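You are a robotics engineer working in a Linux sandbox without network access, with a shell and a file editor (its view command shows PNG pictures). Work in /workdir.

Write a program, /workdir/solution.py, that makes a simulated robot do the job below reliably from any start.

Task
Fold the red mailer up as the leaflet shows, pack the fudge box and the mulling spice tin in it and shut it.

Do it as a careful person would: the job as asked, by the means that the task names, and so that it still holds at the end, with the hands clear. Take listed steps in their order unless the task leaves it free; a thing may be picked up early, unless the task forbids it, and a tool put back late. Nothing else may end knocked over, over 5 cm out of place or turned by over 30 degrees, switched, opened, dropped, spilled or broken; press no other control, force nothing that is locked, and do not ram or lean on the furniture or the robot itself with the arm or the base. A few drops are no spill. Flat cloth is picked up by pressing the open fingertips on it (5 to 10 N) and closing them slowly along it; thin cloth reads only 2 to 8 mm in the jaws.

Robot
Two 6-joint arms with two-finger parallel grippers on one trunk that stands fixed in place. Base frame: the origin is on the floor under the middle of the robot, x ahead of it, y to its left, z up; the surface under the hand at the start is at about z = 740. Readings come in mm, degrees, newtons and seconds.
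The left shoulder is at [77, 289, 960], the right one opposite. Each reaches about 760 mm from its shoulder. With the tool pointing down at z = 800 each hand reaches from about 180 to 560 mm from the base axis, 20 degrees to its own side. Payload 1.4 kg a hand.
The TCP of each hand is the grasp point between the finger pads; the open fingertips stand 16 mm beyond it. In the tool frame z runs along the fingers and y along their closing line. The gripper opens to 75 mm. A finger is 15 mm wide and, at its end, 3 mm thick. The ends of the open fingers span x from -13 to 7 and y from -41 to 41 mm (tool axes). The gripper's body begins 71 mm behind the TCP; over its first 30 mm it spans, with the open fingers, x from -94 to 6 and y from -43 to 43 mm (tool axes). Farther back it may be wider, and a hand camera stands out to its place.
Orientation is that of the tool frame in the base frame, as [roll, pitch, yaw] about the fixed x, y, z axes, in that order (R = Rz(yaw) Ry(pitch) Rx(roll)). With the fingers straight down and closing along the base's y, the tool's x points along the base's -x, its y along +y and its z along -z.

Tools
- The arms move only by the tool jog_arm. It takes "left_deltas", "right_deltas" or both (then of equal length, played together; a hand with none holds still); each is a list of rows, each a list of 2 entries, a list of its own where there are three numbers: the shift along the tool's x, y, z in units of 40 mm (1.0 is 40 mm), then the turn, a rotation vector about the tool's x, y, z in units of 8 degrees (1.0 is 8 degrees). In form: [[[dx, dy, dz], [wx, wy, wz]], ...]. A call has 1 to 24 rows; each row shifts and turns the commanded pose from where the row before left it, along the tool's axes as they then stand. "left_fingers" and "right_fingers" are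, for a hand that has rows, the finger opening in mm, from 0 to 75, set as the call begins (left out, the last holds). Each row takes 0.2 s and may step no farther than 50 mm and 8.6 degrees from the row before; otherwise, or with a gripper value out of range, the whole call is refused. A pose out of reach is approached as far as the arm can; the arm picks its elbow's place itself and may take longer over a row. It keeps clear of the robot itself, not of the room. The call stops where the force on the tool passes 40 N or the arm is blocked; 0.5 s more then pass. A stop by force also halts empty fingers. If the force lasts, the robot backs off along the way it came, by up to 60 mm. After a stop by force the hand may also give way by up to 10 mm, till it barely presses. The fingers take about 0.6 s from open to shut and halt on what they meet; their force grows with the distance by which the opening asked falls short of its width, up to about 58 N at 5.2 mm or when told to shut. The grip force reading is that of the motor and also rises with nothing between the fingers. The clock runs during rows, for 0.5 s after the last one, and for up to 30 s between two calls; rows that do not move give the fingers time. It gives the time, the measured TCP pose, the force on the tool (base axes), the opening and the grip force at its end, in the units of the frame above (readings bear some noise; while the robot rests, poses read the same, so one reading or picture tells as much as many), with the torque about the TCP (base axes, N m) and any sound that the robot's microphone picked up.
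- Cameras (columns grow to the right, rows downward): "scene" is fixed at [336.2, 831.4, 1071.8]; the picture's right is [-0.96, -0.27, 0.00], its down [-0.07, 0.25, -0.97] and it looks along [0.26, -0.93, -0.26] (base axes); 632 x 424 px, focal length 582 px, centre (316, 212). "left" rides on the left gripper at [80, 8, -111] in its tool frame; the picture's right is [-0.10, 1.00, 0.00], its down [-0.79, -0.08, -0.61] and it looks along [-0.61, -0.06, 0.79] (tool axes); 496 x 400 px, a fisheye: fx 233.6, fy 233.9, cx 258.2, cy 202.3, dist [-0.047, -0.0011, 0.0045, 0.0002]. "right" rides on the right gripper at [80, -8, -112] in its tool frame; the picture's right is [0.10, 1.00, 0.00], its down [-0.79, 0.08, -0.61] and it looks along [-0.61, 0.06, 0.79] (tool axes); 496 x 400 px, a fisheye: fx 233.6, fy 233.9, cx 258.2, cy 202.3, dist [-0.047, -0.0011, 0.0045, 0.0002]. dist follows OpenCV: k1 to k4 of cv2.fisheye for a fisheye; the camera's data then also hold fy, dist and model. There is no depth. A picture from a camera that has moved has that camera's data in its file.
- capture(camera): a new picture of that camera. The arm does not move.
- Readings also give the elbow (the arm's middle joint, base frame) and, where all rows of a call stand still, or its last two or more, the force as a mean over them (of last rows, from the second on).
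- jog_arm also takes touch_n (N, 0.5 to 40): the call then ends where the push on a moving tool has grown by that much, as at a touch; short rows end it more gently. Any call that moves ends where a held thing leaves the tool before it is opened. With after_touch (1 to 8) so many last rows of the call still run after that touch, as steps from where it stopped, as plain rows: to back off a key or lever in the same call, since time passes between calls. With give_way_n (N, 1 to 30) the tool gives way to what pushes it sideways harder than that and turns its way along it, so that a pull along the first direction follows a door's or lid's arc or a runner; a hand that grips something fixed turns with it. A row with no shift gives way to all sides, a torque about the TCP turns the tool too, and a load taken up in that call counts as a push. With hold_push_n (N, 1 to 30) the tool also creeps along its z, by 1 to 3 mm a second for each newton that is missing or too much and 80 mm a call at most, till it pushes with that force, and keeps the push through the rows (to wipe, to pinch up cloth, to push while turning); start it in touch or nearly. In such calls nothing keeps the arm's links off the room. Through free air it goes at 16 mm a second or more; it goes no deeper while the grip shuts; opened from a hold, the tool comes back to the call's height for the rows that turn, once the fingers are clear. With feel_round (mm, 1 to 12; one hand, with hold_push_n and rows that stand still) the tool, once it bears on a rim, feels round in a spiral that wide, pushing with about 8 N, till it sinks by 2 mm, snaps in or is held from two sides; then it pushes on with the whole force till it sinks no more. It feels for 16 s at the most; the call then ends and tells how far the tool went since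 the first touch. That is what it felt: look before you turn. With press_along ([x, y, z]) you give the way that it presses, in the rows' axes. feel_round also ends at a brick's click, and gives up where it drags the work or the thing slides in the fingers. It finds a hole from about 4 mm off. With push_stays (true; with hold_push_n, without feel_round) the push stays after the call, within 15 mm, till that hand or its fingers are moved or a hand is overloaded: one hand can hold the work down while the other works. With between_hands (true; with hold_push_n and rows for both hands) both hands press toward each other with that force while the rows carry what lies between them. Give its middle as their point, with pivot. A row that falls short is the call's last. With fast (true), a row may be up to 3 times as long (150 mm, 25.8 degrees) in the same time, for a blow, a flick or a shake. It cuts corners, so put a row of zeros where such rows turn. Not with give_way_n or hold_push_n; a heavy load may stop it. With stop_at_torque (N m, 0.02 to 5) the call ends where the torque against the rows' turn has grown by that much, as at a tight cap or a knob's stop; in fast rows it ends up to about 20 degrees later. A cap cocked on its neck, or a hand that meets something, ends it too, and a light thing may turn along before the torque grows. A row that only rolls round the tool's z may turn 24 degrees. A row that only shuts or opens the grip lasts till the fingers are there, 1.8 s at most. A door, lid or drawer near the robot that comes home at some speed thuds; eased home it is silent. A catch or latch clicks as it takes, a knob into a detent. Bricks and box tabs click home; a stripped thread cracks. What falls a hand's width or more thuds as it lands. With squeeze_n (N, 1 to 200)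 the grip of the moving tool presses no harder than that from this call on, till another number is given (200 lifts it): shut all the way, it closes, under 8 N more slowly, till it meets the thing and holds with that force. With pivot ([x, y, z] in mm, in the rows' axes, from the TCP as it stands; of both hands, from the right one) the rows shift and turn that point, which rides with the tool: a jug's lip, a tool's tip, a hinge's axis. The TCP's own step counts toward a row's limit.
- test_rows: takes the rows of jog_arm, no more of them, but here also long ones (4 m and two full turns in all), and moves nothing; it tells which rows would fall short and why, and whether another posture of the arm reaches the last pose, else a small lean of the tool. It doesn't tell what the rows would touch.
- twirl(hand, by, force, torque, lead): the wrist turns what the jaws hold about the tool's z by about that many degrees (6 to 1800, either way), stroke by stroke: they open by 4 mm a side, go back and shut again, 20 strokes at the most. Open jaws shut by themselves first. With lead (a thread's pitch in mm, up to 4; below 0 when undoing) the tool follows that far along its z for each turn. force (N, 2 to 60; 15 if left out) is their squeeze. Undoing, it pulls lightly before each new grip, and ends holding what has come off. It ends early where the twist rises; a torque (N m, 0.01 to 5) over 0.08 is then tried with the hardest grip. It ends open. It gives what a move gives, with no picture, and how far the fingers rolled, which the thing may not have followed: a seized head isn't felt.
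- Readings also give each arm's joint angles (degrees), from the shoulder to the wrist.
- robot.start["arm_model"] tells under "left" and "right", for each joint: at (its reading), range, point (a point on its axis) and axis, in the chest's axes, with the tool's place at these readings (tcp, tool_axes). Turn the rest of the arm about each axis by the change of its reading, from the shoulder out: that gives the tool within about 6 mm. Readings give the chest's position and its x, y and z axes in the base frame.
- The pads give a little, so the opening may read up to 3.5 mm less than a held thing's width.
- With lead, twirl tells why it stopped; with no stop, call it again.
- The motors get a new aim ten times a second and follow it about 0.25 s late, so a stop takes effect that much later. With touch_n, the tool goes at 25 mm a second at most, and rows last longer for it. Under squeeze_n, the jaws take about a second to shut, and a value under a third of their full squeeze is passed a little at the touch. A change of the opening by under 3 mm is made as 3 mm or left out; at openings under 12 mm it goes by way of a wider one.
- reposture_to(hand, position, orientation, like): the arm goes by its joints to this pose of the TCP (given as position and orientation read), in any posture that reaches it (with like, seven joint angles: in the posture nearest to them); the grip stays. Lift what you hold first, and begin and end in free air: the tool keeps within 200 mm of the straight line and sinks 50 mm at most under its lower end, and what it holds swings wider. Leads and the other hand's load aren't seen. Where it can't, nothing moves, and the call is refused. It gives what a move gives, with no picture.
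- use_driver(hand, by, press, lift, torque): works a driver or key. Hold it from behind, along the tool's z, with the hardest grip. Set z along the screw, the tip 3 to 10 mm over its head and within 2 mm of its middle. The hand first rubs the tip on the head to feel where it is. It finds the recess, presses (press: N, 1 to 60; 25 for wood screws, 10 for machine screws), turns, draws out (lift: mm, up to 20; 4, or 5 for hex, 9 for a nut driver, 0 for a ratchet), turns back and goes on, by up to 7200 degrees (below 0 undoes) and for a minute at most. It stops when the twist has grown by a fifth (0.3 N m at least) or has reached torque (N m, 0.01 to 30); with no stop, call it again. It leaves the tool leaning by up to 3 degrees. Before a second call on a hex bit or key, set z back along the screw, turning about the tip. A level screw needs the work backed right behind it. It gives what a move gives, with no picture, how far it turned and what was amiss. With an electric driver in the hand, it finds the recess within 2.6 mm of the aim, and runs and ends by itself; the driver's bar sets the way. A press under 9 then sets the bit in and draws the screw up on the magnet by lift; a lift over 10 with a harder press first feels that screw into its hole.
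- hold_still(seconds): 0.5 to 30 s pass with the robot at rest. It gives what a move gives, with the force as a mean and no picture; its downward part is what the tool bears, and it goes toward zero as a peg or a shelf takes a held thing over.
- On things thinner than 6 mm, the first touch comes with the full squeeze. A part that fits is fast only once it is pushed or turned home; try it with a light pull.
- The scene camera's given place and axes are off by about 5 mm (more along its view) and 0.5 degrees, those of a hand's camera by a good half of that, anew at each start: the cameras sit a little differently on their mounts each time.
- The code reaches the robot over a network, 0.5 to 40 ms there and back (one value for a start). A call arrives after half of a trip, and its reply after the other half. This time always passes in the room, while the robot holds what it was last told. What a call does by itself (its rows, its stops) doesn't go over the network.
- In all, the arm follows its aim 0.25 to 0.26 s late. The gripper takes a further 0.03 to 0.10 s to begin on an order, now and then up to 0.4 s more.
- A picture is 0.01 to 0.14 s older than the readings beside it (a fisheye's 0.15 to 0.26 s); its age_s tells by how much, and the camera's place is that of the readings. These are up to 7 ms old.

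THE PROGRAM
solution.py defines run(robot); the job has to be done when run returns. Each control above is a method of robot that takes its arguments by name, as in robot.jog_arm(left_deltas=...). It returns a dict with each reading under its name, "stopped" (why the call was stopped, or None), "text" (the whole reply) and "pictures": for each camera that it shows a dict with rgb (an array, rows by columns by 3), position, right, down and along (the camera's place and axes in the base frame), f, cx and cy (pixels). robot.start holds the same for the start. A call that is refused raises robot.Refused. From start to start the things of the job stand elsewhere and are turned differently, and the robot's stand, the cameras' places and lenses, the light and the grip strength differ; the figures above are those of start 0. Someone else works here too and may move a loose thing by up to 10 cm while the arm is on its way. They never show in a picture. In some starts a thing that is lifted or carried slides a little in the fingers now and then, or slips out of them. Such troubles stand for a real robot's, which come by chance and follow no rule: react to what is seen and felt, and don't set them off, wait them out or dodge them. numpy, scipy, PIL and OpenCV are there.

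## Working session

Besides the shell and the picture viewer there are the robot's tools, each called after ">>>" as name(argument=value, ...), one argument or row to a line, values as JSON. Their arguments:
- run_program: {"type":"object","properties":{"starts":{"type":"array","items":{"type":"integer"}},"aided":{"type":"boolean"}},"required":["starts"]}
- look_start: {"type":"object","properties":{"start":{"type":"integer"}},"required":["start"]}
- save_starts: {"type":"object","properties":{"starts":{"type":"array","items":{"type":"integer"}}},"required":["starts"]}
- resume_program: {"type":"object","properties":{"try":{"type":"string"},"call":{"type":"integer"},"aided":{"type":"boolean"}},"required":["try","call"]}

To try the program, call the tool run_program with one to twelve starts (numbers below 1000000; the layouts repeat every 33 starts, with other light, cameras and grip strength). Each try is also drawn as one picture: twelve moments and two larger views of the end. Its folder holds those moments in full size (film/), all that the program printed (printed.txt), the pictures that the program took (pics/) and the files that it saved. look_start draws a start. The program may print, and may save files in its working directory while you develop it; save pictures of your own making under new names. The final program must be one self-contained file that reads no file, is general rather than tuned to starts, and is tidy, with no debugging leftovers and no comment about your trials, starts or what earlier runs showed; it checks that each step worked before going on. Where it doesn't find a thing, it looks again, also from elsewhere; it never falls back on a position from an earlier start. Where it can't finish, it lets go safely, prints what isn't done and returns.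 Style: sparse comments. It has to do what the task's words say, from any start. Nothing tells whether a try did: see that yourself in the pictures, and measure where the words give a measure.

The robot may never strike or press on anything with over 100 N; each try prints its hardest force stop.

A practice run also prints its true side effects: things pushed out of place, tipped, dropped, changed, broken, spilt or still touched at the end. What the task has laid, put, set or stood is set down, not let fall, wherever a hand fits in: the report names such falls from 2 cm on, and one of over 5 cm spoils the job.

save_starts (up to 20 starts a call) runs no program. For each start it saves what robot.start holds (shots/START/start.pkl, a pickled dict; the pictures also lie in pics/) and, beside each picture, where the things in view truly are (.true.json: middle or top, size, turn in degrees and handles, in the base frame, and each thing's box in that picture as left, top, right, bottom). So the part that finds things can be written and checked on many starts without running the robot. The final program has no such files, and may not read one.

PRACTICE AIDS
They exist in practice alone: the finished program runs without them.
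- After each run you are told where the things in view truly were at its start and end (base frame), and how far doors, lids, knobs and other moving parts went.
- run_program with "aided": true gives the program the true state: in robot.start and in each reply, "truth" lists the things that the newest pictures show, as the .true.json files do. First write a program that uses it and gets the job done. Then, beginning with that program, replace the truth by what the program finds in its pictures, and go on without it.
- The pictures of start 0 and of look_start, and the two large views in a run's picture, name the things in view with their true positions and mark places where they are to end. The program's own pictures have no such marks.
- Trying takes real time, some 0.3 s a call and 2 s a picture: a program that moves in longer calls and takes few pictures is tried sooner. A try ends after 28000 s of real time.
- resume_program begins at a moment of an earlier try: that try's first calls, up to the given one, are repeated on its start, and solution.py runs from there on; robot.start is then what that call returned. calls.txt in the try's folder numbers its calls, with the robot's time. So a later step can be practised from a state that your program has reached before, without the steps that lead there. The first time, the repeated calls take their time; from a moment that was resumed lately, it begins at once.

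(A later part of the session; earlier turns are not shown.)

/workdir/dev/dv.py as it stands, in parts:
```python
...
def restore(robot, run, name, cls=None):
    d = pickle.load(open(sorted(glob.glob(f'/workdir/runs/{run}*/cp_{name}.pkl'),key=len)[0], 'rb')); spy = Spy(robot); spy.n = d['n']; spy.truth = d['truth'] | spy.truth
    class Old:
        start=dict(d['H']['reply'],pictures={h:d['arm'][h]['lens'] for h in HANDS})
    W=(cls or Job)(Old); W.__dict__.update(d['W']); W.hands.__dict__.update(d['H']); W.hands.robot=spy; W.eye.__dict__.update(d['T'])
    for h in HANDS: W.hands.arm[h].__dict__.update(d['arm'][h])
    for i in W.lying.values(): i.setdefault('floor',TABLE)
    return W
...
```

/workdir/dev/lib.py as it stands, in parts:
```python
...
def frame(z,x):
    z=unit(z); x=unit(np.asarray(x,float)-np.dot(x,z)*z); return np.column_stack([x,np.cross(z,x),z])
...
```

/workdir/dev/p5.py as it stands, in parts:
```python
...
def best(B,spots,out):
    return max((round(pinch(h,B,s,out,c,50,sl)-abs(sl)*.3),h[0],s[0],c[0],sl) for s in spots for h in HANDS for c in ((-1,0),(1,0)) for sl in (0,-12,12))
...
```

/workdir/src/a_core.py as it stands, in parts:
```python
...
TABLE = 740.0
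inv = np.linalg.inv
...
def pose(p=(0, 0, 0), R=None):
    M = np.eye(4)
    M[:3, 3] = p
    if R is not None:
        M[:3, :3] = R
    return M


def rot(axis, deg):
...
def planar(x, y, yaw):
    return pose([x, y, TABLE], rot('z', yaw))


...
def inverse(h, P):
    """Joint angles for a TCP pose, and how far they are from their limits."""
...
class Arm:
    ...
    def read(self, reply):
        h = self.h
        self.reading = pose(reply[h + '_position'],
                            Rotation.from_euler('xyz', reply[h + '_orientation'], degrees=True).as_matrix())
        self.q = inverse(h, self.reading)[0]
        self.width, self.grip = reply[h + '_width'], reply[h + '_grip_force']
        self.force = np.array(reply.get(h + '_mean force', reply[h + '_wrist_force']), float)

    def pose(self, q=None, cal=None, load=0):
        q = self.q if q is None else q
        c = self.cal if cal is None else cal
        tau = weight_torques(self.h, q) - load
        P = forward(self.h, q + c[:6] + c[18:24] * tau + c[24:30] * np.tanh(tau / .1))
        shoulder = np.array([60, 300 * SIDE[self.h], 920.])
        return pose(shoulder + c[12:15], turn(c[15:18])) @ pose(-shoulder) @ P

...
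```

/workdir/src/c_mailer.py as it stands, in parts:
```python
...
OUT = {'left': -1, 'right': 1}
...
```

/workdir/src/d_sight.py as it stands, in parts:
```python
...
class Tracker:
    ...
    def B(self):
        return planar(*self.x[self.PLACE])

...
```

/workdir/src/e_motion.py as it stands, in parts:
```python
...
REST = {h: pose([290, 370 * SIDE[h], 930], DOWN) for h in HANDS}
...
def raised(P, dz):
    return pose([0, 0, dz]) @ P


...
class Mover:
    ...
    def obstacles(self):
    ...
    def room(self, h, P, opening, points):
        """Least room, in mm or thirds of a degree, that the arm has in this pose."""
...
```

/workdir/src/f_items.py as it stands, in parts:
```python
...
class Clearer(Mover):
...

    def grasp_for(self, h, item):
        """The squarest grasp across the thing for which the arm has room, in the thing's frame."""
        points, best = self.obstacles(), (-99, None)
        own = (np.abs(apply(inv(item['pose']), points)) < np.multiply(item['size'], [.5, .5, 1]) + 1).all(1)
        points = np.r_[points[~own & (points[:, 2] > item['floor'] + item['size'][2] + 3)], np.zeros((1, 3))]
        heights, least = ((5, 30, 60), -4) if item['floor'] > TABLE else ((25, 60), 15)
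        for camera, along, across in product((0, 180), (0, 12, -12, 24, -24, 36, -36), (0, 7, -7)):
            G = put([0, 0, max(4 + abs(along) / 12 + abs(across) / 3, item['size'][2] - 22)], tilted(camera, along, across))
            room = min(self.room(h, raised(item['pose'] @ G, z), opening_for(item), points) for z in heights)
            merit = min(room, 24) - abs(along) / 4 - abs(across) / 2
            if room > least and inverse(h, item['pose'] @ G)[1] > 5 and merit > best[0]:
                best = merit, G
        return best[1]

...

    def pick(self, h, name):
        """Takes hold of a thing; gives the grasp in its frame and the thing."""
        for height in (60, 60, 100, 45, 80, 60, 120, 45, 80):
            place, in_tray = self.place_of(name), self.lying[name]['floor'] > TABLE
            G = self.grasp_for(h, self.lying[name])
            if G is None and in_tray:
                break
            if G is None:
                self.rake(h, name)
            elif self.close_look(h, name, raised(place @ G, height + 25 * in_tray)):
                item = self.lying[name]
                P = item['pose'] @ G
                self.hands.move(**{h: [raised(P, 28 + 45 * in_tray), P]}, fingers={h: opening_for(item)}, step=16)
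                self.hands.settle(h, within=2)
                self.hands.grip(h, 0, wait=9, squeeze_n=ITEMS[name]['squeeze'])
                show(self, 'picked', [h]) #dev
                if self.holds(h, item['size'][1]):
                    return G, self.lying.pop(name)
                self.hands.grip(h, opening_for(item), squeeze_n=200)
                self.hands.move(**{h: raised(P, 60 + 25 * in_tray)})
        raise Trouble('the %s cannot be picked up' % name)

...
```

```bash
cd /workdir && cat src/e_motion.py; cat dev/dv.py
```

```text
# ---------------------------------------------------------------- getting about

UP = np.array([0, 0, 1.])
REST = {h: pose([290, 370 * SIDE[h], 930], DOWN) for h in HANDS}
FAR_LIMIT = 605  # the leaflet's stand leans back from beyond here


def raised(P, dz):
    return pose([0, 0, dz]) @ P


def backed(P, by):
    return P @ pose([0, 0, -by])


def tilted(camera, x=0, y=0):
    """The camera's side toward an azimuth, the fingers tilted by so many degrees toward x and y."""
    return facing(camera, np.degrees(np.arctan2(y, x)), np.hypot(x, y))


def mirrored(s, p, way, point=TIP):
    """A pose given for the mailer's right side, on the side s."""
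    camera, x, y = way
    return put([s * p[0], p[1], p[2]], tilted(camera if s > 0 else 180 - camera, s * x, y), point)


def bearing(h, p):
    d = np.asarray(p)[:2] - [60, 300 * SIDE[h]]
    return np.degrees(np.arctan2(d[1], d[0])), norm(d)


def joint_way(h, poses, fine):
    """Poses between these, turning joint by joint while the fingertips go straight."""
    way, qs = [], [inverse(h, P)[0] for P in poses]
    for a, b, P, Q in zip(qs, qs[1:], poses, poses[1:]):
        n = int(max(norm(gap(P, Q)[:3]), 5 * np.abs(b - a).max()) / fine) + 1
        for t in np.arange(1, n) / n:
            J = forward(h, a + (b - a) * t)
            J[:3, 3] += apply(P, TIP) * (1 - t) + apply(Q, TIP) * t - apply(J, TIP)
            way.append(J)
        way.append(Q)
    return way


class Mover:
    """Moves the hands about the mailer and looks at it."""

    def __init__(self, robot):
        self.hands = Hands(robot)
        self.eye = Tracker(self.hands)
        self.lying = {}

    B = property(lambda self: self.eye.B)
    angles = property(lambda self: self.eye.angles)

    def panel(self, name, **angles):
        return frames({**self.angles, **{k.replace('_', ' '): v for k, v in angles.items()}})[name]

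    def obstacles(self):
        unsure = {name: self.eye.doubt(name) for name in CREASES if self.eye.doubt(name) > 3.5}
        points = [apply(self.B, card_dots({name: angle + k * unsure.get(name, 0) for name, angle in self.angles.items()}))
                  for k in ((0, -1, 1) if unsure else (0,))]
        for item in self.lying.values():
            a, b, c = item['size']
            points.append(apply(item['pose'], list(product(np.linspace(-a, a, 12) / 2, np.linspace(-b, b, 5) / 2, [c]))))
        return np.vstack(points)

    def room(self, h, P, opening, points):
        """Least room, in mm or thirds of a degree, that the arm has in this pose."""
        mate = self.hands.arm[OTHER[h]]
        q, margin = inverse(h, P)
        balls = arm_balls(h, q, opening)
        few, near = points[::6], points[norm(points - apply(P, [0, 0, -90]), axis=1) < 190]
        limit = max([FAR_LIMIT] + [item['pose'][0, 3] + 90 for item in self.lying.values()])
        return min(3 * margin, stand_gap(h, balls) + 8, ball_gap(balls, arm_balls(mate.h, mate.q, mate.width)) + 4,
                   ((balls[:, :3] - [limit, 0, TABLE]) @ unit([-1, 0, .55]) - balls[:, 3]).min() + 10,
                   min(apply(P, corners)[:, 2].min() for corners, _ in hand_hulls(opening)) - TABLE,
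                   np.min(hull_gaps(P, opening, near), initial=60), ball_gap(balls[6:16], np.c_[few, np.zeros(len(few))]))

    def travel(self, h, goal, opening=None, want=18):
        """Takes the hand through free air to a pose in the base frame."""
        arm, points = self.hands.arm[h], self.obstacles()
        start, wide = arm.goal, max(arm.width, opening or 0)
        ends = [(apply(P, TIP), self.room(h, P, wide, points) - 1) for P in (start, goal)]

        def lack(route, worst):
            most, skip = 0, 0
            for P in joint_way(h, [start, *route, goal], 12):
                if (skip := skip - 1) < 0:
                    need = min([want] + [room + .15 * norm(apply(P, TIP) - p) for p, room in ends])
                    spare = self.room(h, P, wide, points) - need
                    most, skip = max(most, -spare), spare // 16
                    if most >= worst:
                        break
            return most

        lift = lambda P, z: raised(P, max(0, TABLE + z - P[2, 3]))
        outs = lambda P: [[], [backed(P, 70)], [lift(P, 110)], [lift(P, 180)], [lift(backed(P, 70), 150)],
                          [backed(P, 70), lift(backed(P, 120), 220)], [lift(backed(P, 70), 290)]]
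        routes = [a + middle + b[::-1] for middle in ([], [REST[h]], [raised(REST[h], 80)])
                  for a, b in product(outs(start), outs(goal))]
        length = lambda route: sum(norm(gap(P, Q) * [1, 1, 1, 2, 2, 2]) for P, Q in zip([start, *route], [*route, goal]))
        least, best = np.inf, None
        for route in sorted(routes, key=length):
            if (lacking := lack(route, least)) < least:
                least, best = lacking, route
            if least < 1.5:
                break
        if least > 1.5 or ends[1][1] < 6: say('travel', h, 'lack', round(least), 'ends', round(ends[0][1]), round(ends[1][1])) #dev
        if least > want - 2:
            raise Trouble('the %s hand finds no clear way' % h)
        if not self.hands.move(**{h: joint_way(h, [start, *best, goal], 38)}, step=45, spin=8.3, squeeze_n=200,
                               fingers={} if opening is None else {h: opening}):
            raise Trouble('the %s hand was stopped on its way' % h)

    def reach(self, h, P, opening=None):
        self.travel(h, self.B @ P, opening)

    def rest(self, *hands):
        for h in hands:
            self.travel(h, REST[h])

    def go(self, h, poses, force=None, point=TIP, opening=None, **options):
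        """Moves one hand; poses and forces are in the mailer's frame."""
        poses = [self.B @ P for P in (poses if isinstance(poses, list) else [poses])]
        if force is not None:
            options['force'] = {h: (np.asarray(force, float) @ self.B[:3, :3].T, point)}
        if opening is not None:
            options['fingers'] = {h: opening}
        return self.hands.move(**{h: poses}, **options)

    def at(self, h):
        return inv(self.B) @ self.hands.arm[h].now()

    def aim(self, h):
        return inv(self.B) @ self.hands.arm[h].goal

    def approach(self, h, P, opening):
        """Goes to a pose near the work, or to the one that a function gives, and takes its bearings from there."""
        wanted = P if callable(P) else lambda: P
        for _ in range(3):
            self.reach(h, wanted(), opening)
            if not self.eye.look(h):
                self.inspect(h)
            elif norm(gap(self.aim(h), wanted())[:3]) < 12:
                return
        self.reach(h, wanted(), opening)

    def viewpoints(self, h, names):
        F, points, arm = frames(self.angles), self.obstacles(), self.hands.arm[h]
        target = apply(self.B, np.mean([apply(F[name], DOTS[name]).mean(0) for name in ('base', *names, *names)], 0))
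        azimuth, views = bearing(h, target)[0], [(self.eye.promise(h, arm.goal, names) - .3, arm.goal)]
        for tilt, aside, camera, far in product((15, 35, 55), (-55, -15, 25, 65), (-70, 0, 70), (110, 190)):
            P = put(target, facing(azimuth + 180 + camera, azimuth - SIDE[h] * aside, tilt), (20, 0, far))
            if apply(P, [0, 0, -150])[0] < 520 and self.room(h, P, arm.width, points) > 24:
                views.append((self.eye.promise(h, P, names) + norm(gap(arm.goal, P) * [1, 1, 1, 2, 2, 2]) / 600, P))
        return [P for _, P in sorted(views, key=lambda view: view[0])]

    def inspect(self, h, search=None, within=2.5):
        """Looks, from one place after another, till the mailer is found and the creases' angles are known."""
        search, tried = dict(search or {}), []
        for _ in range(4):
            for P in self.viewpoints(h, search):
                if all(norm(gap(P, Q) * [1, 1, 1, 2, 2, 2]) > 90 for Q in tried):
                    tried.append(P)
                    with suppress(Trouble):
                        if P is not self.hands.arm[h].goal:
                            self.travel(h, P)
                        break
            if self.eye.look(h, search):
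                search = {name: span for name, span in search.items() if self.eye.doubt(name) > within}
                if not search:
                    return
        raise Trouble('the %s cannot be made out' % ' and '.join(search or ['mailer']))


# ================================================================ DEV
import os, pickle, glob, time, traceback
np.set_printoptions(precision=1, suppress=True, linewidth=220)
_lf = None; _real={}; _count={}
def say(*a):
    global _lf
    if _lf is None: _lf = open('log.txt', 'w')
    print(*a, file=_lf, flush=True)
class Spy:
    def __init__(s, robot):
        s.r = robot; s.start = robot.start; s.Refused = robot.Refused; s.n = 0; s.truth = {}; s.note(robot.start); s.t=0
    def note(s, r):
        s.t=r.get('time',0) if 'time' in r else getattr(s,'t',0)
        for t in r.get('truth', []) or []: s.truth[t['name'].replace('red mailer ', '')] = dict(t, n=s.n)
    def __getattr__(s, k):
        def f(**kw):
            t0=time.time(); r = getattr(s.r, k)(**kw); s.n += 1; s.note(r); _real[k]=_real.get(k,0)+time.time()-t0; _count[k]=_count.get(k,0)+1
            extra = [l[:400] for l in r['text'].split('\n') if l and not l.startswith(('time', 'left_', 'right_', 'chest', 'stops so far')) and 'joints allow' not in l]
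            if extra and k not in ('capture','test_rows'): say('   !', s.n, [e[:60 if 'left the tool' in e else 330] for e in extra], *([vec(r[h+'_wrist_force']) for h in HANDS] if r.get('stopped') else []))
            return r
        return f
SHORT = {'front wall':'F','back wall':'B','left front ear':'lfe','right front ear':'rfe','left back ear':'lbe','right back ear':'rbe','left outer wall':'lo','right outer wall':'ro','left wall top':'lt','right wall top':'rt','left inner wall':'li','right inner wall':'ri','lid':'L','left lid wing':'lw','right lid wing':'rw','tuck flap':'T'}
_shown={}
def angles_text(spy,every=False):
    o=[]
    for n, t in sorted(spy.truth.items()):
        if n in SHORT and (abs(t['now']-_shown.get(n,0))>1.5 or every and abs(t['now'])>1.5):
            _shown[n]=t['now']; o.append(f"{SHORT[n]}={t['now']:.0f}{'' if t['n']==spy.n else '?'}")
    return ' '.join(o)
PIV={'front wall':(0,-56.5),'back wall':(0,56.5),'lid':(0,119.4),'tuck flap':(0,229)}
for _h,_s in OUT.items(): PIV.update({_h+' outer wall':(93.3*_s,0),_h+' wall top':(156.3*_s,0),_h+' inner wall':(163.1*_s,0),_h+' front ear':(90*_s,-88.8),_h+' back ear':(90*_s,88.8),_h+' lid wing':(82.2*_s,172.7)})
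def true_angles(spy): return {n:t['now'] for n,t in spy.truth.items() if n in PANELS}
def true_box(spy):
    m = spy.truth['red mailer']; F=frames(true_angles(spy)); a=[[0,0]]; b=[m['centre'][:2]]
    for n,t in spy.truth.items():
        if n in PIV and t['n']==m['n']: a.append(apply(F[n],[*PIV[n],1.5])[:2]); b.append(t['pivot'][:2])
    a=np.array(a); b=np.array(b)
    o=least_squares(lambda v:np.r_[(a@rot('z',v[2])[:2,:2].T+v[:2]-b).ravel(),v[2]-m['yaw']],[*m['centre'][:2],m['yaw']],loss='soft_l1')
    return planar(*o.x)
def vec(v,d=0): return '['+' '.join(f'{x:.{d}f}'.replace('-0','0',1) if abs(x)<.5*10**-d else f'{x:.{d}f}' for x in v)+']'
def box_text(spy,B):
    m = spy.truth.get('red mailer')
    if not m: return ''
    return vec(gap(B,true_box(spy))[[0,1,5]],1)+(f" tilt{m['tilt']:.0f}" if m['tilt']>.7 else '')+('' if m['n']==spy.n else '?')
def show(W, tag, hs=HANDS, point=TIP):
    H=W.hands; spy = H.robot; o = f'[{spy.n}] {tag:7s}'; I = inv(W.B)
    for h in hs:
        a = H.arm[h]; o += f" {h[0]}:{vec(apply(I @ a.now(), point))} e{vec(apply(I @ a.now(), point) - apply(I @ a.goal, point))}"+(f" f{vec(I[:3,:3]@a.push[0])}" if a.push[0].any() else '')+f" w{a.width:.1f}"+(f' g{a.grip:.0f}' if a.grip>3 else '')
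    say(o, '|', angles_text(spy), '|', box_text(spy,W.B))
def tab_text(W,side):
    t=true_angles(W.hands.robot); p=apply(frames(t)[side+' inner wall'],[OUT[side]*226.9,0,1.5]); return f"tab{abs(p[0]):.1f},{p[2]:.1f}"
def overlay(v,e):
    im=(255*(v.pic['rgb'][:,:,::-1]/255.)**.75).astype(np.uint8); k=1.3; im=cv2.resize(im,None,fx=k,fy=k,interpolation=cv2.INTER_CUBIC)
    for c in cv2.findContours(v.free.copy(),cv2.RETR_LIST,cv2.CHAIN_APPROX_NONE)[0]: cv2.polylines(im,[((c+.5)*k).astype(np.int32)],True,(255,120,0),1)
    for u,f,d,c in zip(e['u'],e['found'],e['denied'],e['cut']):
        cv2.circle(im,tuple(np.round(((u+.5)*k-.5)*8).astype(int).tolist()),9,((255,255,0) if c else (0,255,0)) if f else (255,0,255) if d else (128,128,128),-1,cv2.LINE_AA,3)
    return im
def report_look(T,view,fit,tag,before=None):
    spy=T.hands.robot; e=fit['edges']; t=true_angles(spy); o=f"[{spy.n}] look {view.arm.h[0]} {tag} {e['found'].sum()}/{e['denied'].sum()}/{len(e['u'])} s{fit['surprise']:.0f}"
    if before: o+=' d'+vec(gap(inv(before[0])@before[1],inv(T.B)@view.camera()),1)
    A=T.angles if tag=='ok' else dict(zip(CREASES,fit['angles']))
    o+=' '+' '.join(f"{SHORT[n]}={A[n]:.0f}~{T.doubt(n):.0f}({t.get(n,np.nan):.0f})" for n in CREASES if abs(A[n]-t.get(n,A[n]))>2.5 or T.doubt(n)>3 or n in getattr(T,'searched',()))
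    say(o,'|',box_text(spy,T.B))
    cv2.imwrite(f'L{spy.n}_{tag}.jpg',overlay(view,e))
def dump_look(T,view,search):
    spy=T.hands.robot; arms={h:{k:v for k,v in a.__dict__.items() if k!='lens'} for h,a in T.hands.arm.items()}
    pickle.dump(dict(x=T.x,P=T.P.astype(np.float32),rocking=T.rocking,edge=T.table_edge,pic=view.pic,h=view.arm.h,arms=arms,search=search,truth=spy.truth,n=spy.n,extra={k:v for k,v in T.__dict__.items() if k not in ('hands','x','P','view')}),open(f'L{spy.n}.pkl','wb'))
def report_item(W,name,item):
    spy=W.hands.robot; t=spy.truth.get(name)
    if item is None: return say(f'[{spy.n}] item',name[:5],'NOT SEEN')
    o=f"[{spy.n}] item {name[:5]} {vec([*item['pose'][:2,3],yaw_of(item['pose'])])} e{item['doubt']:.1f} {item['size'][2]} z{item['pose'][2,3]-740:.0f}"
    if t: g=gap(planar(*t['centre'][:2],t['yaw']),item['pose']); o+=' off'+vec([g[0],g[1],wrap(g[5],180)])
    say(o)
def snap(W, cam, tag):
    p = W.hands.picture(cam); cv2.imwrite(f'{tag}_{cam}.png', p['rgb'][:, :, ::-1]); return p
def checkpoint(W, name):
    H=W.hands; spy=H.robot; skip=lambda d,*k:{a:b for a,b in d.items() if a not in k}
    pickle.dump(dict(W=skip(W.__dict__,'hands','eye','carry'),H=skip(H.__dict__,'robot','arm'),arm={h:a.__dict__ for h,a in H.arm.items()},T=skip(W.eye.__dict__,'hands','view'),n=spy.n,truth=spy.truth),open(f'cp_{name}.pkl','wb'))
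    say('CHECKPOINT', name, os.path.basename(os.getcwd()), spy.n, f't={spy.t:.0f} cpu={time.process_time():.0f}', {k[:3]:(_count[k],round(v)) for k,v in _real.items()}, vec(W.eye.x[60:63]), angles_text(spy,True))
def restore(robot, run, name, cls=None):
    d = pickle.load(open(sorted(glob.glob(f'/workdir/runs/{run}*/cp_{name}.pkl'),key=len)[0], 'rb')); spy = Spy(robot); spy.n = d['n']; spy.truth = d['truth'] | spy.truth
    class Old:
        start=dict(d['H']['reply'],pictures={h:d['arm'][h]['lens'] for h in HANDS})
    W=(cls or Job)(Old); W.__dict__.update(d['W']); W.hands.__dict__.update(d['H']); W.hands.robot=spy; W.eye.__dict__.update(d['T'])
    for h in HANDS: W.hands.arm[h].__dict__.update(d['arm'][h])
    for i in W.lying.values(): i.setdefault('floor',TABLE)
    return W
Job=Packer
def go_on(robot,run=None,name=None,until=None,prepare=None):
    W=restore(robot,run,name) if run else Job(Spy(robot)); names=[s[1].__name__ for s in STEPS]
    if prepare: prepare(W)
    try:
        for what,step,creases in STEPS[names.index(name)+1 if name in names else 0:]:
            if isinstance(wrong:=carry_out(W,step,creases),Exception): say('GAVE UP',what,wrong); print('GAVE UP',what,wrong); return W
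            checkpoint(W,step.__name__)
            if step.__name__==until: return W
        take_hands_away(W); show(W,'END'); print('DONE')
    except Exception: say(traceback.format_exc()[-900:]); print('CRASH')
    return W
```

```bash
cd /workdir && cat dev/dry.py | head -70; cat src/i_run.py; grep -n "def find_item" -A62 src/d_sight.py
```

```text
"""Kinematic dry run: python dev/dry.py start [start...]"""
import glob,pickle,json,sys,time,traceback
import os; os.chdir('/workdir')
for f in sorted(glob.glob('src/*.py')): exec(compile(open(f).read(),f,'exec'))
np.set_printoptions(precision=0, suppress=True, linewidth=220)
V='-v' in sys.argv
say=lambda *a:print('   ',*a)
show=snap=report_item=checkpoint=lambda *a,**k:None
CAL_MEAN[12:]=0; tab_text=vec=lambda *a:''
class Fake:
    class Refused(Exception): pass
    def __init__(s,st):
        s.start=st; s.r={k:v for k,v in st.items() if k!='pictures'}; s.t=0; s.n=0; s.pics=0; s.closed={h:0 for h in HANDS}; s.worst={}; s.tag=''; s.leaf=None
        s.P={h:pose(st[h+'_position'],Rotation.from_euler('xyz',st[h+'_orientation'],degrees=True).as_matrix()) for h in HANDS}
    def note(s,k,v):
        k+=' '+s.where*(('leaf' in k or 'arms' in k) and '-1' not in sys.argv)
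        if v<s.worst.get(k,(1e9,))[0]: s.worst[k]=(round(v),s.where)
    def jog_arm(s,**o):
        s.n+=1; s.r['text']=''; s.r['stopped']=None; f=sys._getframe()
        while f and f.f_code.co_name in ('jog_arm','send','move','go','travel','reach','approach','settle','grip','insist','inspect','measure','rest'): f=f.f_back
        s.where=f'{f.f_code.co_name}:{f.f_lineno}'
        for h in HANDS:
            if h+'_fingers' in o:
                w=o[h+'_fingers']; s.r[h+'_width']=max(w,s.closed[h]) if o.get('squeeze_n',200)<200 else w
                if w==13: s.r['text']='click'
        for i in range(max(len(o.get(h+'_deltas',[])) for h in HANDS)):
            s.t+=.2; b={}
            for h in HANDS:
                if h+'_deltas' in o: d=o[h+'_deltas'][i]; s.P[h]=s.P[h]@nudge(np.r_[np.array(d[0])*40,np.array(d[1])*8])
                q,m=inverse(h,s.P[h]); b[h]=arm_balls(h,q,s.r[h+'_width'])
                if h+'_deltas' in o:
                    s.note('joint',m); s.note('stand',stand_gap(h,b[h]))
                    if s.leaf is not None: s.note('leaf',ball_gap(b[h],s.leaf))
            s.note('arms',ball_gap(b['left'],b['right']))
        if s.leaf is not None and hasattr(s,'W'): s.note('card-leaf',ball_gap(np.c_[(X:=apply(s.W.B,card_dots(s.W.angles))[::3]),0*X[:,0]],s.leaf))
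        s.t+=.5
        for h in HANDS: s.r[h+'_position']=s.P[h][:3,3].tolist(); s.r[h+'_orientation']=Rotation.from_matrix(s.P[h][:3,:3]).as_euler('xyz',degrees=True).tolist()
        return dict(s.r)
    def capture(s,camera): s.pics+=1; return s.start
    def hold_still(s,seconds): return dict(s.r)
def fake_look(self,h,search=None,**k):
    R=self.hands.robot; R.pics+=1
    if self.P[62,62]>90**2: self.x[60:63]=R.box
    if search: 
        p=self.promise(h,self.hands.arm[h].goal,list(search))
        if V or p>3: say('look',h,list(search),'promise %.1f'%p)
    self.P=np.diag(np.minimum(np.diag(self.P),1)); self.view=self.hands; return True
Tracker.look=fake_look
View=lambda hands,h:hands
near_edge=lambda v:v.robot.edge
def find_item(v,name,plausible,floor=TABLE,**k):
    W=v.robot.W; it=W.lying.get(name) or v.robot.items[name]
    return dict(it,pose=W.B@pose([0,3,floor-TABLE])) if floor>TABLE else dict(it)
_aims=Hands.aims_for
def aims_for(self,h,poses,pushes,point): self.arm[h].drag*=0; return _aims(self,h,poses,0*pushes,point)
Hands.aims_for=aims_for
_take=Folder.take; _pick=Clearer.pick
def take(self,h,P,way,opening,width): self.hands.robot.closed[h]=width; return _take(self,h,P,way,opening,width)
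def pick(self,h,name): self.hands.robot.closed[h]=ITEMS[name]['size'][1]; return _pick(self,h,name)
Folder.take=take; Clearer.pick=pick
def leaf_points(ss):
    K=pickle.load(open('dev/leaf.pkl','rb')); b,a=[m.reshape(-1,1) for m in np.mgrid[0:1:22j,0:1:31j]]
    X=np.vstack([K[s][0]+a*(K[s][1]-K[s][0])+b*(K[s][3]-K[s][0]) for s in ss]); return np.c_[X,0*X[:,0]]
def setup(s):
    st=pickle.load(open(f'shots/{s}/start.pkl','rb')); R=Fake(st)
    T={t['name']:t for f in glob.glob(f'shots/{s}/pics/*.true.json') for t in json.load(open(f))['things']}; m=T['red mailer']; R.box=[*m['centre'][:2],m['yaw']]
    R.items={n:dict(pose=planar(*T[n]['centre'][:2],T[n]['yaw']),size=ITEMS[n]['size'],doubt=2) for n in ITEMS}; R.edge=230; R.T=T; R.leaf=leaf_points([s])
    return R
if __name__=='__main__':
  for s in [int(a) for a in sys.argv[1:] if a.isdigit()]:


# ---------------------------------------------------------------- the job

def ears(side):
    return [side + ' back ear', side + ' front ear']


STEPS = [  # what is to be done, how, and the creases that it moves
    ('find the mailer and the two things', Packer.survey, []),
    ('set the two things aside', Packer.set_both_aside, []),
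    ('lay out the blank', Packer.lay_out_blank, []),
    ('lift the front wall', Packer.lift_front_wall, ['front wall']),
    ('fold the back wall up', Packer.fold_back_wall, ['back wall']),
    ('fold the front wall up', Packer.fold_front_wall, ['front wall']),
    ('fold the right ears in', Packer.fold_right_ears, ['front wall', *ears('right')]),
    ('fold the left ears in', Packer.fold_left_ears, ['front wall', *ears('left')]),
    ('lock the left side', Packer.fold_left_side, side_creases('left')),
    ('lock the right side', Packer.fold_right_side, side_creases('right')),
    ('pack the two things', Packer.pack_both, []),
    ('fold the tuck flap', Packer.fold_tuck, list(LID)),
    ('fold the wings', Packer.fold_wings, [*LID, 'left lid wing', 'right lid wing']),
    ('shut the lid', Packer.shut, list(LID))]


def take_hands_away(job):
    """Lets go of whatever is held and brings both hands to rest."""
    for h, arm in job.hands.arm.items():
        with suppress(Trouble):
            if h in job.holding:
                job.let_go(h)
            elif job.room(h, arm.now(), arm.width, job.obstacles()) < 10:
                job.hands.move(**{h: arm.now()}, fingers={h: arm.width + 16 * (arm.width > 1)}, wait=3, squeeze_n=200)
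                job.hands.move(**{h: raised(backed(arm.now(), 60), 15)}, step=15)
    job.holding.clear()
    for h in HANDS * 2:
        with suppress(Trouble):
            if norm(gap(job.hands.arm[h].goal, REST[h])) > 15:
                job.rest(h)


def carry_out(job, step, creases):
    """Tries a step up to three times; gives what went wrong at the last, or None."""
    for again in range(3):
        try:
            if again and job.lying | job.packed:
                job.eye.moved(15, 6)
                job.measure(HANDS[again % 2], {name: (-30, job.angles[name], 120) for name in creases}, 6)
            return step(job)
        except (Trouble, job.hands.robot.Refused) as trouble:
            say('TROUBLE', trouble, traceback.format_exc()[-500:]) #dev
            wrong = trouble
            take_hands_away(job)
    return wrong


def run(robot):
    job = Packer(robot)
    for k, (_, step, creases) in enumerate(STEPS):
        if isinstance(wrong := carry_out(job, step, creases), Exception):
            print('Stopped because %s. Not done: %s.' % (wrong, '; '.join(what for what, *_ in STEPS[k:])))
            return
    take_hands_away(job)
    print('The mailer is folded, packed and shut.')
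365:def find_item(view, name, plausible, floor=TABLE):
366-    """The item's underside pose and its size as it lies, or None if it is not seen at a plausible place."""
367-    eye, fits = view.camera()[:3, 3], []
368-    a, b, c = ITEMS[name]['size']
369-    postures = [((a, b, c), 0, 0), ((a, c, b), 0, 1.2)]
370-    if floor > TABLE:
371-        postures += [((a, b, c), pitch, .8) for pitch in (40, -40)]
372-    for outline, shown in item_blobs(view, name, floor + 9):
373-        reach, middle = outline @ BEARINGS.T, np.r_[outline.mean(0), floor]
374-        shown, far = shown[reach.argmax(0)], norm(middle - eye)
375-        if far > 720 or not plausible(middle):
376-            continue
377-        for (size, pitch, handicap), yaw in product(postures, (0, 60, 120)):
378-            corners = item_corners(size)
379-
380-            def placed(v):
381-                R = rot('z', v[2]) @ rot('y', pitch * (1 + np.tanh(v[4] / 40)))
382-                return pose([v[0], v[1], floor - (corners @ R[2]).min()], R)
383-
384-            def misfit(v):
385-                X = apply(placed(v), corners) - eye
386-                d = ((eye + X * (floor + 9 - eye[2]) / X[:, 2:])[:, :2] @ BEARINGS.T).max(0) - reach.max(0) - v[3]
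387-                return np.r_[np.where(shown | (d < 0), d, .05 * d), 2 * v[3], v[4] / 30]
388-
389-            fit = least_squares(misfit, [*middle[:2], yaw, 0, 0], loss='soft_l1', f_scale=2, max_nfev=20)
390-            error = np.sqrt(2 * fit.cost / len(BEARINGS)) * 200 / max(200, far) + handicap + 3 * (1 - shown.mean())
391-            if error < 3.4:
392-                fits.append(dict(pose=placed(fit.x), size=size, floor=floor, doubt=error + far / 250))
393-    return min(fits, key=lambda fit: fit['doubt'], default=None)
```

```bash
cd /workdir && cat > dev/t53.py <<'EOF'
import glob,pickle,sys,os
os.chdir('/workdir')
for f in sorted(glob.glob('src/*.py')): exec(compile(open(f).read(),f,'exec'))
exec(open('dev/dv.py').read())
say=print
class R: start={}; Refused=Exception
W=restore(R,'086_start53','fold_right_side')
name='fudge box'; h='left'; s=OUT[h]
W.hands.arm['right'].q=inverse('right',REST['right'])[0]
item=dict(W.lying[name],pose=raised(planar(392,162,90),3),floor=TABLE+3); W.lying[name]=item
G=W.grasp_for(h,item); print(G, inverse(h,item['pose']@G))
for flip in (0,180):
    Rr=rot('z',flip); tilt=9-np.degrees(Rr[1]@G[:3,2]); M=pose([0,3,3],rot('x',tilt)@Rr); Q=M@G
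    print(flip,(inv(W.B)@item['pose'])[0,0],[ (inverse(h,W.B@raised(Q,z)), W.room(h,W.B@raised(Q,z),41,W.obstacles())) for z in (85,25,0)])
print(inverse(h,raised(item['pose']@G,75)))
EOF
python dev/t53.py; grep -c . runs/086_start53/log.txt; grep -n '!' runs/086_start53/log.txt | tail -8 | cut -c1-250
```

```text
[[-1.  0.  0.  0.]
 [ 0.  1.  0.  0.]
 [ 0.  0. -1. 20.]
 [ 0.  0.  0.  1.]] (array([ 15.8,  33.4, 114.9,  31.7,  90. , 105.8]), np.float64(12.191456815368738))
0 -0.9999951291045123 [((array([ 47.4,  47.5,  68.2,  58.1,  96.6, -43.1]), np.float64(28.605880632138167)), np.float64(33.02909321062418)), ((array([ 47.4,  52.1,  74.1,  47.6,  96.6, -43.1]), np.float64(34.96056145972568)), np.float64(14.710846031638617)), ((array([ 47.4,  54.7,  75.4,  43.8,  96.6, -43.1]), np.float64(36.46069101973012)), np.float64(-0.8652212599257609))]
180 -0.9999951291045123 [((array([ 39. ,  33.6,  92.1,  47.3,  95.6, 128.5]), np.float64(-10.465413983457523)), np.float64(-31.39624195037257)), ((array([ 39. ,  39.7,  97.1,  36.2,  95.6, 128.5]), np.float64(-10.465413983457523)), np.float64(-31.39624195037257)), ((array([ 39. ,  42.8,  98.2,  31.9,  95.6, 128.5]), np.float64(-10.465413983457523)), np.float64(-31.39624195037257))]
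(array([ 15.8,  23.5, 109.6,  46.9,  90. , 105.8]), np.float64(12.191456815368738))
305
116:   ! 245 ['stopped in row 5 (left hand): the held thing left the tool; '] [-1 0 1] [-1 -1 0]
118:   ! 249 ['stopped in row 4 (left hand): the held thing left the tool; '] [-1 2 1] [0 -1 1]
121:   ! 254 ['heard: click, click']
143:   ! 288 ['stopped in row 5 (right hand): the held thing left the tool;'] [-1 0 1] [0 -0 -1]
144:   ! 289 ['heard: click, click']
151:   ! 306 ['heard: thud', 'stopped in row 24 (left hand): the held thing left the tool;'] [0 1 0] [0 1 -1]
```

```bash
cd /workdir && python - <<'EOF'
import re
p='src/f_items.py'; s=open(p).read()
s=s.replace('''    def grasp_for(self, h, item):
        """The squarest grasp across the thing for which the arm has room, in the thing's frame."""''','''    def grasp_for(self, h, item, suits):
        """The squarest suitable grasp across the thing for which the arm has room, in the thing's frame."""''')
s=s.replace('''            if room > least and inverse(h, item['pose'] @ G)[1] > 5 and merit > best[0]:''','''            if room > least and inverse(h, item['pose'] @ G)[1] > 5 and merit > best[0] and suits(item, G):''')
s=s.replace('''    def pick(self, h, name):''','''    def pick(self, h, name, suits=lambda item, G: True):''')
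s=s.replace('''G = self.grasp_for(h, self.lying[name])''','''G = self.grasp_for(h, self.lying[name], suits)''')
open(p,'w').write(s)
EOF
cat src/g_tray.py
```

```text
# ---------------------------------------------------------------- folding the tray

WORK_TRAY = planar(404, 0, -90)
EAR_WAYS = {  # height of the push, then the ear's angle with the hand's way of leaning
    'front': (35, [(-12, -88, -25, 16), (40, -88, -25, 15), (85, -88, -29, 18), (125, -94, -38, 16), (157, -96, -35, 2)]),
    'back': (18, [(-14, -86, -63, 3), (40, -114, -47, 4), (85, -135, -31, 18), (125, -145, -15, 25), (157, -135, 5, 38)])}
ROLL_UP = [  # the three creases, place of the fingertip on the inner wall, opening, the hand's lean, force
    (15, 3, 3, 205, -14, 0, -62, 9, .7), (30, 8, 8, 205, -14, 0, -65, 10, 1), (48, 17, 16, 205, -14, 0, -60, 13, 1.3),
    (65, 28, 26, 205, -12, 0, -50, 21, 1.6), (78, 37, 34, 203, -6, 25, -40, 29, 2), (88, 45, 42, 201, 2, 52, -32, 36, 2.5)]
LOCKING = [  # opening, squeeze, push of the palm
    (36, 200, 4), (22, 200, 3), (9.3, 200, 3), (0, 13, 3), (0, 13, 22), (0, 18, 4), (0, 18, 28), (13, 200, 24),
    (0, 26, 3), (0, 26, 32), (13, 200, 26)]
PALM = (6, 0, -63)


def crease_moment(length, angle, rest=0):
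    """N mm with which a crease of this length resists."""
    return length / 30 * np.clip(angle - rest, 0, 12 + .4 * max(angle - 12, 0))


def on_panel(name, angle, point):
    """A point of the flat blank when this panel stands at the angle, and the way into its outer face."""
    M = frames({name: angle})[name]
    return apply(M, point), M[:3, 2]


def along_keys(keys, value):
    keys = np.array(keys, float)
    return [np.interp(value, keys[:, 0], column) for column in keys.T[1:]]


def wall_grasp(x, camera, leaning, angle):
    M = frames({'front wall': angle})['front wall'] @ inv(frames({'front wall': 90})['front wall'])
    return M @ put([x, -56.5, 37.5], tilted(camera, leaning, 0))


def side_creases(side):
    return [side + part for part in (' outer wall', ' wall top', ' inner wall')]


class Folder(Clearer):
    """Folds the blank into an open tray."""

    def __init__(self, robot):
        super().__init__(robot)
        self.holding, self.locked = {}, set()

    def measure(self, h, spans, within=2.5):
        """spans: for each crease that has changed, the least, the likeliest and the largest angle."""
        for name, (low, likely, high) in spans.items():
            self.eye.expect({name: likely}, (high - low) / 5)
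        self.inspect(h, {name: (span[0], span[2]) for name, span in spans.items()}, within)

    def pinch_up(self, spot, outward, sideways, press, squeeze):
        """Stands one fingertip on the spot, pinches the flap's edge with the other and rolls it up."""
        h, out = 'right', np.array([0, outward, 0.])
        arm, R = self.hands.arm[h], turn(out * sideways) @ facing(180)
        standing = lambda width: (0, -np.sign(R[:, 1] @ out) * width / 2, 16)
        rolled = lambda p, a, width=75: put(p, turn(np.cross(out, UP) * a) @ R, standing(width))
        p = np.array([*spot, 3 + abs(sideways) / 10])
        tipped = self.angles['back wall'] > 2.5  # the lid's weight then tips the blank, which misleads the eye
        (self.reach if tipped else self.approach)(h, rolled(p + 50 * UP, -2.8), 75)
        self.go(h, rolled(p + 10 * UP, -2.8))
        self.hands.settle(h)
        self.go(h, rolled(p - 2 * UP, -2.8), step=5, wait=0)
        self.go(h, rolled(p, -2.8), force=-press * UP, point=standing(75))
        self.hands.grip(h, 0, wait=8, squeeze_n=squeeze)
        tip = standing(arm.width)
        show(self, 'pinched', [h], tip) #dev
        p[:2] = apply(self.at(h), tip)[:2]
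        self.go(h, [rolled(p, a, arm.width) for a in np.linspace(3, 50, 7)], force=-press * UP, point=tip, spin=8, wait=0)
        show(self, 'rolled', [h], tip) #dev
        self.go(h, [raised(self.at(h), z) for z in (8, 20, 65)], opening=75, wait=0)
        self.eye.moved(3, 1.5)

    def lift_front_wall(self):
        for tries in range(6):
            if self.angles['front wall'] > 26 - 2 * tries:
                return
            self.pinch_up((-30, -49), -1, 6, 18, 14)
            self.measure('right', {'front wall': (-4, 22, 52)})
        raise Trouble('the front wall does not come up')

    def hold_base(self):
        P = put([0, -36, 3.5], tilted(180, 4, 44))
        self.reach('right', raised(P, 65), 0)
        self.go('right', [raised(P, 8), raised(P, -1)], step=10, wait=0)
        self.go('right', P, force=-21 * UP)
        self.eye.loosen(5, 'front wall')

    def leave_base(self):
        P = self.aim('right')
        self.go('right', [raised(P, 4), raised(backed(P, 40), 15), raised(backed(P, 130), 15)])

    def lift_back_wall(self):
        """Ends with the right hand holding the base down."""
        for squeeze, x in product((12, 14, 10), (107, 104)):
            self.pinch_up((x, 46), 1, -12, 20, squeeze)
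            self.eye.expect({'back wall': 16}, 3)
            self.hold_base()
            self.measure('left', {'back wall': (-2, 16, 40)}, 1.5)
            if self.angles['back wall'] > 11.5:
                return
            self.rest('left')
            self.leave_base()
        raise Trouble('the back wall does not come up')

    def overfold_back_wall(self):
        """Card springs back, so the wall is laid far over; gives the angle that it reached."""
        rest = self.angles['back wall']

        def at(angle, radius, tilt):
            p, inward = on_panel('back wall', angle, (0, 56.5 + radius, -3))
            return put(p, tilted(180, 8, -tilt)), inward * crease_moment(180, angle, rest) / radius

        keys = [(34, 185, 80), (43, 130, 80), (54, 70, 72), (72, 52, 62), (90, 55, 55), (110, 57, 47), (127, 58, 40)]
        keys = [key for key in keys if key[0] > rest]
        start = pose([0, 40, 0]) @ at(*keys[0])[0]
        if rest < 30:
            start = put([0, 315, max(30, 200 * np.sin(np.radians(rest)) - 22)], tilted(180, 8, -77))
        self.approach('left', start, 0)
        if rest < 30:
            self.go('left', pose([0, -70, 0]) @ start)
        poses, forces = zip(*(at(*key) for key in keys))
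        self.go('left', list(poses), force=forces, step=18)
        show(self, 'b127') #dev
        for angle, newtons in ((139, 8), (146, 14), (151, 19), (154, 22), (157, 25), (159, 28), (160, 31)):
            P, push = at(angle, 57, 183 - angle)
            pressed = self.go('left', P, force=newtons * unit(push), step=8, wait=2)
            _, y, z = apply(self.at('left'), TIP)
            peak = 182.5 - np.degrees(np.arctan2(z - 1.5, 56.5 - y))
            show(self, 'b%d=%d' % (angle, peak)) #dev
            if peak > 156 and newtons > 20 or not pressed:
                break
        self.go('left', [at(angle, 52, tilt)[0] for angle, tilt in ((140, 38), (115, 45), (90, 55), (70, 62))], step=15)
        self.go('left', pose([0, 60, 20]) @ self.aim('left'))
        self.leave_base()
        self.eye.moved(4, 2)
        self.eye.expect({'lid': -9}, 5)
        self.measure('right', {'back wall': (50, 86, 102), 'left back ear': (-52, -28, 8), 'right back ear': (-52, -28, 8)}, 4)
        return peak

    def backstop(self, height):
        """The left hand's shut fingers stand behind the back wall."""
        P = put(on_panel('back wall', self.angles['back wall'], (10, 56.5 + height, -4))[0], tilted(180, 3, -50))
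        self.approach('left', pose([0, 30, 15]) @ P, 0)
        self.go('left', P, step=10)
        return P

    def overfold_front_wall(self, newtons):
        rest, R = self.angles['front wall'], tilted(180, 0, 10)
        edge = on_panel('front wall', rest, (0, -120, 0))[0]
        self.approach('right', put([25, edge[1] - 26, 75], R), 0)
        stop = self.backstop(7)
        self.go('right', put([25, edge[1] - 16, np.clip(edge[2] - 12, 9, 40)], R))
        for angle, y, z in ((45, -98, 24), (60, -82, 32), (90, -61, 45), (120, -36, 44), (135, -25, 38)):
            if angle > rest + 8:
                push = on_panel('front wall', max(angle, 90), (0, 0, 0))[1] * crease_moment(180, angle, rest) / 48
                self.hands.move(left=self.B @ stop, right=self.B @ put([25, y, z], R), step=12, wait=0,
                                force={'right': (self.B[:3, :3] @ push, TIP), 'left': (-self.B[:3, 1] * push[1], TIP)})
                show(self, 'f%d' % angle) #dev
        for angle, share in ((142, .5), (148, 1)):
            p, inward = on_panel('front wall', angle, (25, -108.5, -2))
            self.go('right', put(p, R), force=newtons * share * unit(inward - .6 * UP), step=8, wait=2)
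            show(self, 'f%d' % angle) #dev
        self.go('right', [put([25, y, z], R) for y, z in ((-30, 42), (-62, 52), (-90, 60), (-100, 95))], step=15)
        self.go('left', pose([0, 50, 25]) @ stop)
        self.eye.moved(5, 3)
        self.eye.loosen(5, 'back wall')
        self.measure('right', {'front wall': (30, 80, 102), 'left front ear': (-30, -4, 8), 'right front ear': (-30, -4, 8)}, 4)

    def fold_back_wall(self):
        for tries in range(3):
            if self.angles['back wall'] < 11.5:
                self.lift_back_wall()
            else:
                self.hold_base()
            peak = self.overfold_back_wall()
            if self.angles['back wall'] > 84 - 2 * tries - 3 * (peak > 156):
                return
        raise Trouble('the back wall does not stay up')

    def fold_front_wall(self):
        for newtons in (17, 24, 30):
            if self.angles['front wall'] >= 70:
                return
            self.overfold_front_wall(newtons)
        if self.angles['front wall'] < 62:
            raise Trouble('the front wall does not stay up')

    def take(self, h, grasp, way_out, opening, width):
        """Grips the mailer where the function grasp says, coming against way_out (tool axes)."""
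        for _ in range(3):
            self.approach(h, lambda: grasp() @ pose(way_out), opening)
            self.go(h, grasp(), step=15)
            self.hands.settle(h, within=1.5)
            self.hands.grip(h, 0, wait=7, squeeze_n=30)
            show(self, 'took', [h]) #dev
            held = -2.5 < self.hands.arm[h].width - width < 2
            self.holding[h], self.eye.rocking = way_out, .4
            self.eye.moved(1.5, 1)
            if held:
                return
            self.let_go(h)
            self.eye.moved(6, 3)
        raise Trouble('the %s hand gets no hold of the mailer' % h)

    def let_go(self, h):
        if h in self.holding:
            self.go(h, self.aim(h), wait=0)
            self.hands.grip(h, 34, squeeze_n=200)
            self.go(h, self.aim(h) @ pose(self.holding.pop(h)))
            self.eye.rocking = .4 if self.holding else .1
            self.eye.moved(1.5, 1)

    def hold_front(self, h, grasp, angle, goal=None):
        """Grips the front wall, stands it at the angle and slides the mailer to the goal."""
        if h not in self.holding:
            self.take(h, lambda: wall_grasp(*grasp, self.angles['front wall']), 55 * wall_grasp(*grasp, 90)[2, :3], 36, 3)
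        B, P = self.B, wall_grasp(*grasp, angle)
        if goal is not None:
            shift, by = (goal - B)[:2, 3], wrap(yaw_of(goal) - yaw_of(B))
            self.hands.move(**{h: [planar(*(B[:2, 3] + shift * t), yaw_of(B) + by * t) @ P for t in np.linspace(0, 1, 9)]},
                            step=25, spin=6)
            self.eye.moved(5, 3, goal)
            self.eye.loosen(4, 'back wall')
        self.go(h, P, force=-6 * UP)
        self.eye.expect({'front wall': angle}, 2.5)
        show(self, 'held', [h]) #dev

    def turn_lid_away(self):
        if abs(wrap(yaw_of(self.B) + 90)) > 55:
            self.rest('left')
            self.hold_front('right', (20, 180, 0), 80, planar(415, -20, -50))
            self.free_front('right')
        self.rest('right')
        self.hold_front('left', (-40, 180, 35), 86, WORK_TRAY)

    def free_front(self, h):
        self.let_go(h)
        self.eye.loosen(7, 'front wall')

    def overfold_ear(self, side, which, peak):
        s, name, (height, ways) = OUT[side], '%s %s ear' % (side, which), EAR_WAYS[which]
        rest, y = self.angles[name], (56.5 + height) * (1 if which == 'back' else -1)

        def at(angle):
            M = frames({**self.angles, name: angle})[name]
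            R = mirrored(s, UP, along_keys(ways, angle))[:3, :3]
            return put(apply(M, (s * 130, y, -4)), R), M[:3, 2] * crease_moment(55, angle, rest) / 40

        def start():
            behind = 51 * np.sin(np.radians(max(0, -self.angles[name]))) * np.sign(y)
            return pose([0, behind, 0]) @ at(max(0, self.angles[name]) - 14)[0]

        self.approach(side, lambda: backed(start(), 55), 0)
        poses, forces = zip(*map(at, [*(a for a in (15, 40, 65, 85, 105, 125) if a > rest), peak]))
        self.go(side, [start(), *poses], force=[np.zeros(3), *forces], step=12)
        show(self, 'ear', [side]) #dev
        way = self.B[:3, :3] @ unit(forces[-1])
        if self.hands.arm[side].miss() @ way > 2:
            self.hands.insist(side, way, most=6)
            show(self, 'insist', [side]) #dev
        self.go(side, [raised(at(angle)[0], z) for angle, z in ((peak - 12, 0), (118, 12), (108, 80))], step=15)
        self.eye.moved(2, 1.5)
        self.eye.loosen(6, which + ' wall')
        self.measure(side, {name: (min(rest, 0) - 12, 84, 120)}, 4)

    def fold_ears(self, side):
        for which in ('back', 'front'):
            name, peak = '%s %s ear' % (side, which), 153
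            for tries in range(4):
                if self.angles[name] > 77 - 3 * tries:
                    break
                peak = min(peak + 1.4 * (85 - self.angles[name]) * (tries > 0 and self.angles[name] > 55), 172)
                self.overfold_ear(side, which, peak)
            else:
                if self.angles[name] < 65:
                    raise Trouble('the %s does not stay folded' % name)

    def right_back_wall(self, side):
        """Eases the back wall upright, so that its ear fits under the side's top."""
        at = lambda x, angle, off: mirrored(OUT[side], on_panel('back wall', angle, (x, 82.5, -off))[0], (-86, -63, 3))
        self.approach(side, lambda: at(150, self.angles['back wall'] - 14, 14), 0)
        self.go(side, at(80, self.angles['back wall'] - 14, 14))
        self.go(side, at(80, 94, 5), force=[0, -4, 0], step=8)
        show(self, 'upright', [side]) #dev
        self.go(side, [at(80, 70, 14), at(160, 70, 14)])
        self.eye.expect({'back wall': 83}, 4)
        self.eye.moved(4, 2)

    def get_under_side(self, side):
        """The holding hand tips the tray so that the other's fingertips can slide under the flap."""
        s, holder = OUT[side], OTHER[side]
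        under = lambda x, z: mirrored(s, (x, -14, z), (-90, -60, 9))
        self.approach(side, under(258, 28), 0)
        G, edge = self.aim(holder), pose([-s * 93.3, 0, 0])
        tipped = lambda a: edge @ pose(R=rot('y', -s * a)) @ inv(edge) @ G
        self.go(holder, [tipped(a) for a in (3, 5, 7)], force=-4 * UP, step=8, spin=3)
        show(self, 'tipped') #dev
        self.go(side, [under(235, 12), under(203, 12)], step=20)
        self.go(holder, [tipped(a) for a in (5, 3, 0)], force=-4 * UP, step=8, spin=3, wait=0)
        self.go(holder, G, force=-9 * UP)
        self.eye.moved(2, 1)
        self.eye.expect(dict(zip(side_creases(side), (6, 1, 1))), 2.5)
        self.eye.look(side)

    def curl_side(self, side):
        """Curls the side over the ears and ends with the fingers astride it."""
        s, names = OUT[side], side_creases(side)
        for *angles, x, y, opening, tilt_x, tilt_y, newtons in ROLL_UP:
            M, tip = frames(dict(zip(names, angles)))[names[2]], (0, s * (opening / 2 + 1.5 * (opening > 0)), 16)
            P = put(apply(M, (s * x, y, -2)), mirrored(s, UP, (-90, tilt_x, tilt_y))[:3, :3], tip)
            self.go(side, P, force=newtons * M[:3, 2], point=tip, opening=opening, step=12, wait=2 * (opening > 0))
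            show(self, 's%d' % angles[0], [side], tip) #dev
        for y, z, opening, tilt in ((10, 38, 50, -22), (14, 28, 46, -12), (17, 19, 40, -4)):
            tip = (0, -s * opening / 2, 16)
            self.go(side, mirrored(s, (95, y, z), (-90, tilt, 42), tip), force=-2 * UP, point=tip, opening=opening, step=6)
            show(self, 'z%d' % z, [side], tip) #dev

    def lock_side(self, side):
        """The jaws bring the tabs over their slots and the palm presses them in; tells whether they clicked."""
        s, clicks = OUT[side], self.hands.clicks
        for opening, squeeze, newtons in LOCKING * 3:
            P = mirrored(s, (95, 18, 11), (-90, 0, 42), (0, -s * max(opening, 9.5) / 2, 16))
            self.go(side, P, force=-newtons * UP, point=PALM, opening=opening, squeeze_n=squeeze, step=6, wait=4)
            show(self, 'w%.1f/%d ' % (opening, squeeze) + tab_text(self, side), [side]) #dev
            if self.hands.clicks > clicks:
                break
        P = mirrored(s, (90, 18, 11), (-90, 0, 42))
        self.go(side, P, force=-22 * UP, point=PALM, opening=18, squeeze_n=200, wait=4)
        show(self, 'open', [side]) #dev
        self.go(side, [P, backed(P, 80)], opening=24)
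        self.eye.moved(2, 1.5)
        return self.hands.clicks > clicks

    def fold_side(self, side):
        names = side_creases(side)
        if side not in self.locked:
            if not self.locked:
                self.right_back_wall(side)
            self.get_under_side(side)
            self.curl_side(side)
            checkpoint(self, side + '_curled') #dev
            if not self.lock_side(side):
                raise Trouble('the %s side does not lock' % side)
            self.eye.expect({**dict.fromkeys(names, 90), side + ' front ear': 90, side + ' back ear': 90}, 1.5)
            self.eye.expect({'front wall': 90, 'back wall': 90}, 1)
            self.inspect(side)
            self.locked.add(side)

    def hold_side(self, h):
        P = mirrored(OUT[h], (90, 0, 30), (-90, 0, 35))
        if h not in self.holding:
            self.take(h, lambda: P, -60 * UP, 34, 9)
        self.go(h, P, force=-6 * UP)

    def fold_right_ears(self):
        self.turn_lid_away()
        self.fold_ears('right')

    def hand_over_front(self):
        if 'right' not in self.holding:
            self.free_front('left')
            self.rest('left')
        self.hold_front('right', (40, 0, -35), 86)

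    def fold_left_ears(self):
        self.hand_over_front()
        self.fold_ears('left')

    def fold_left_side(self):
        self.hand_over_front()
        self.hold_front('right', (40, 0, -35), 90)
        self.fold_side('left')

    def fold_right_side(self):
        self.let_go('right')
        self.rest('right')
        self.hold_side('left')
        self.fold_side('right')
        self.let_go('left')
```

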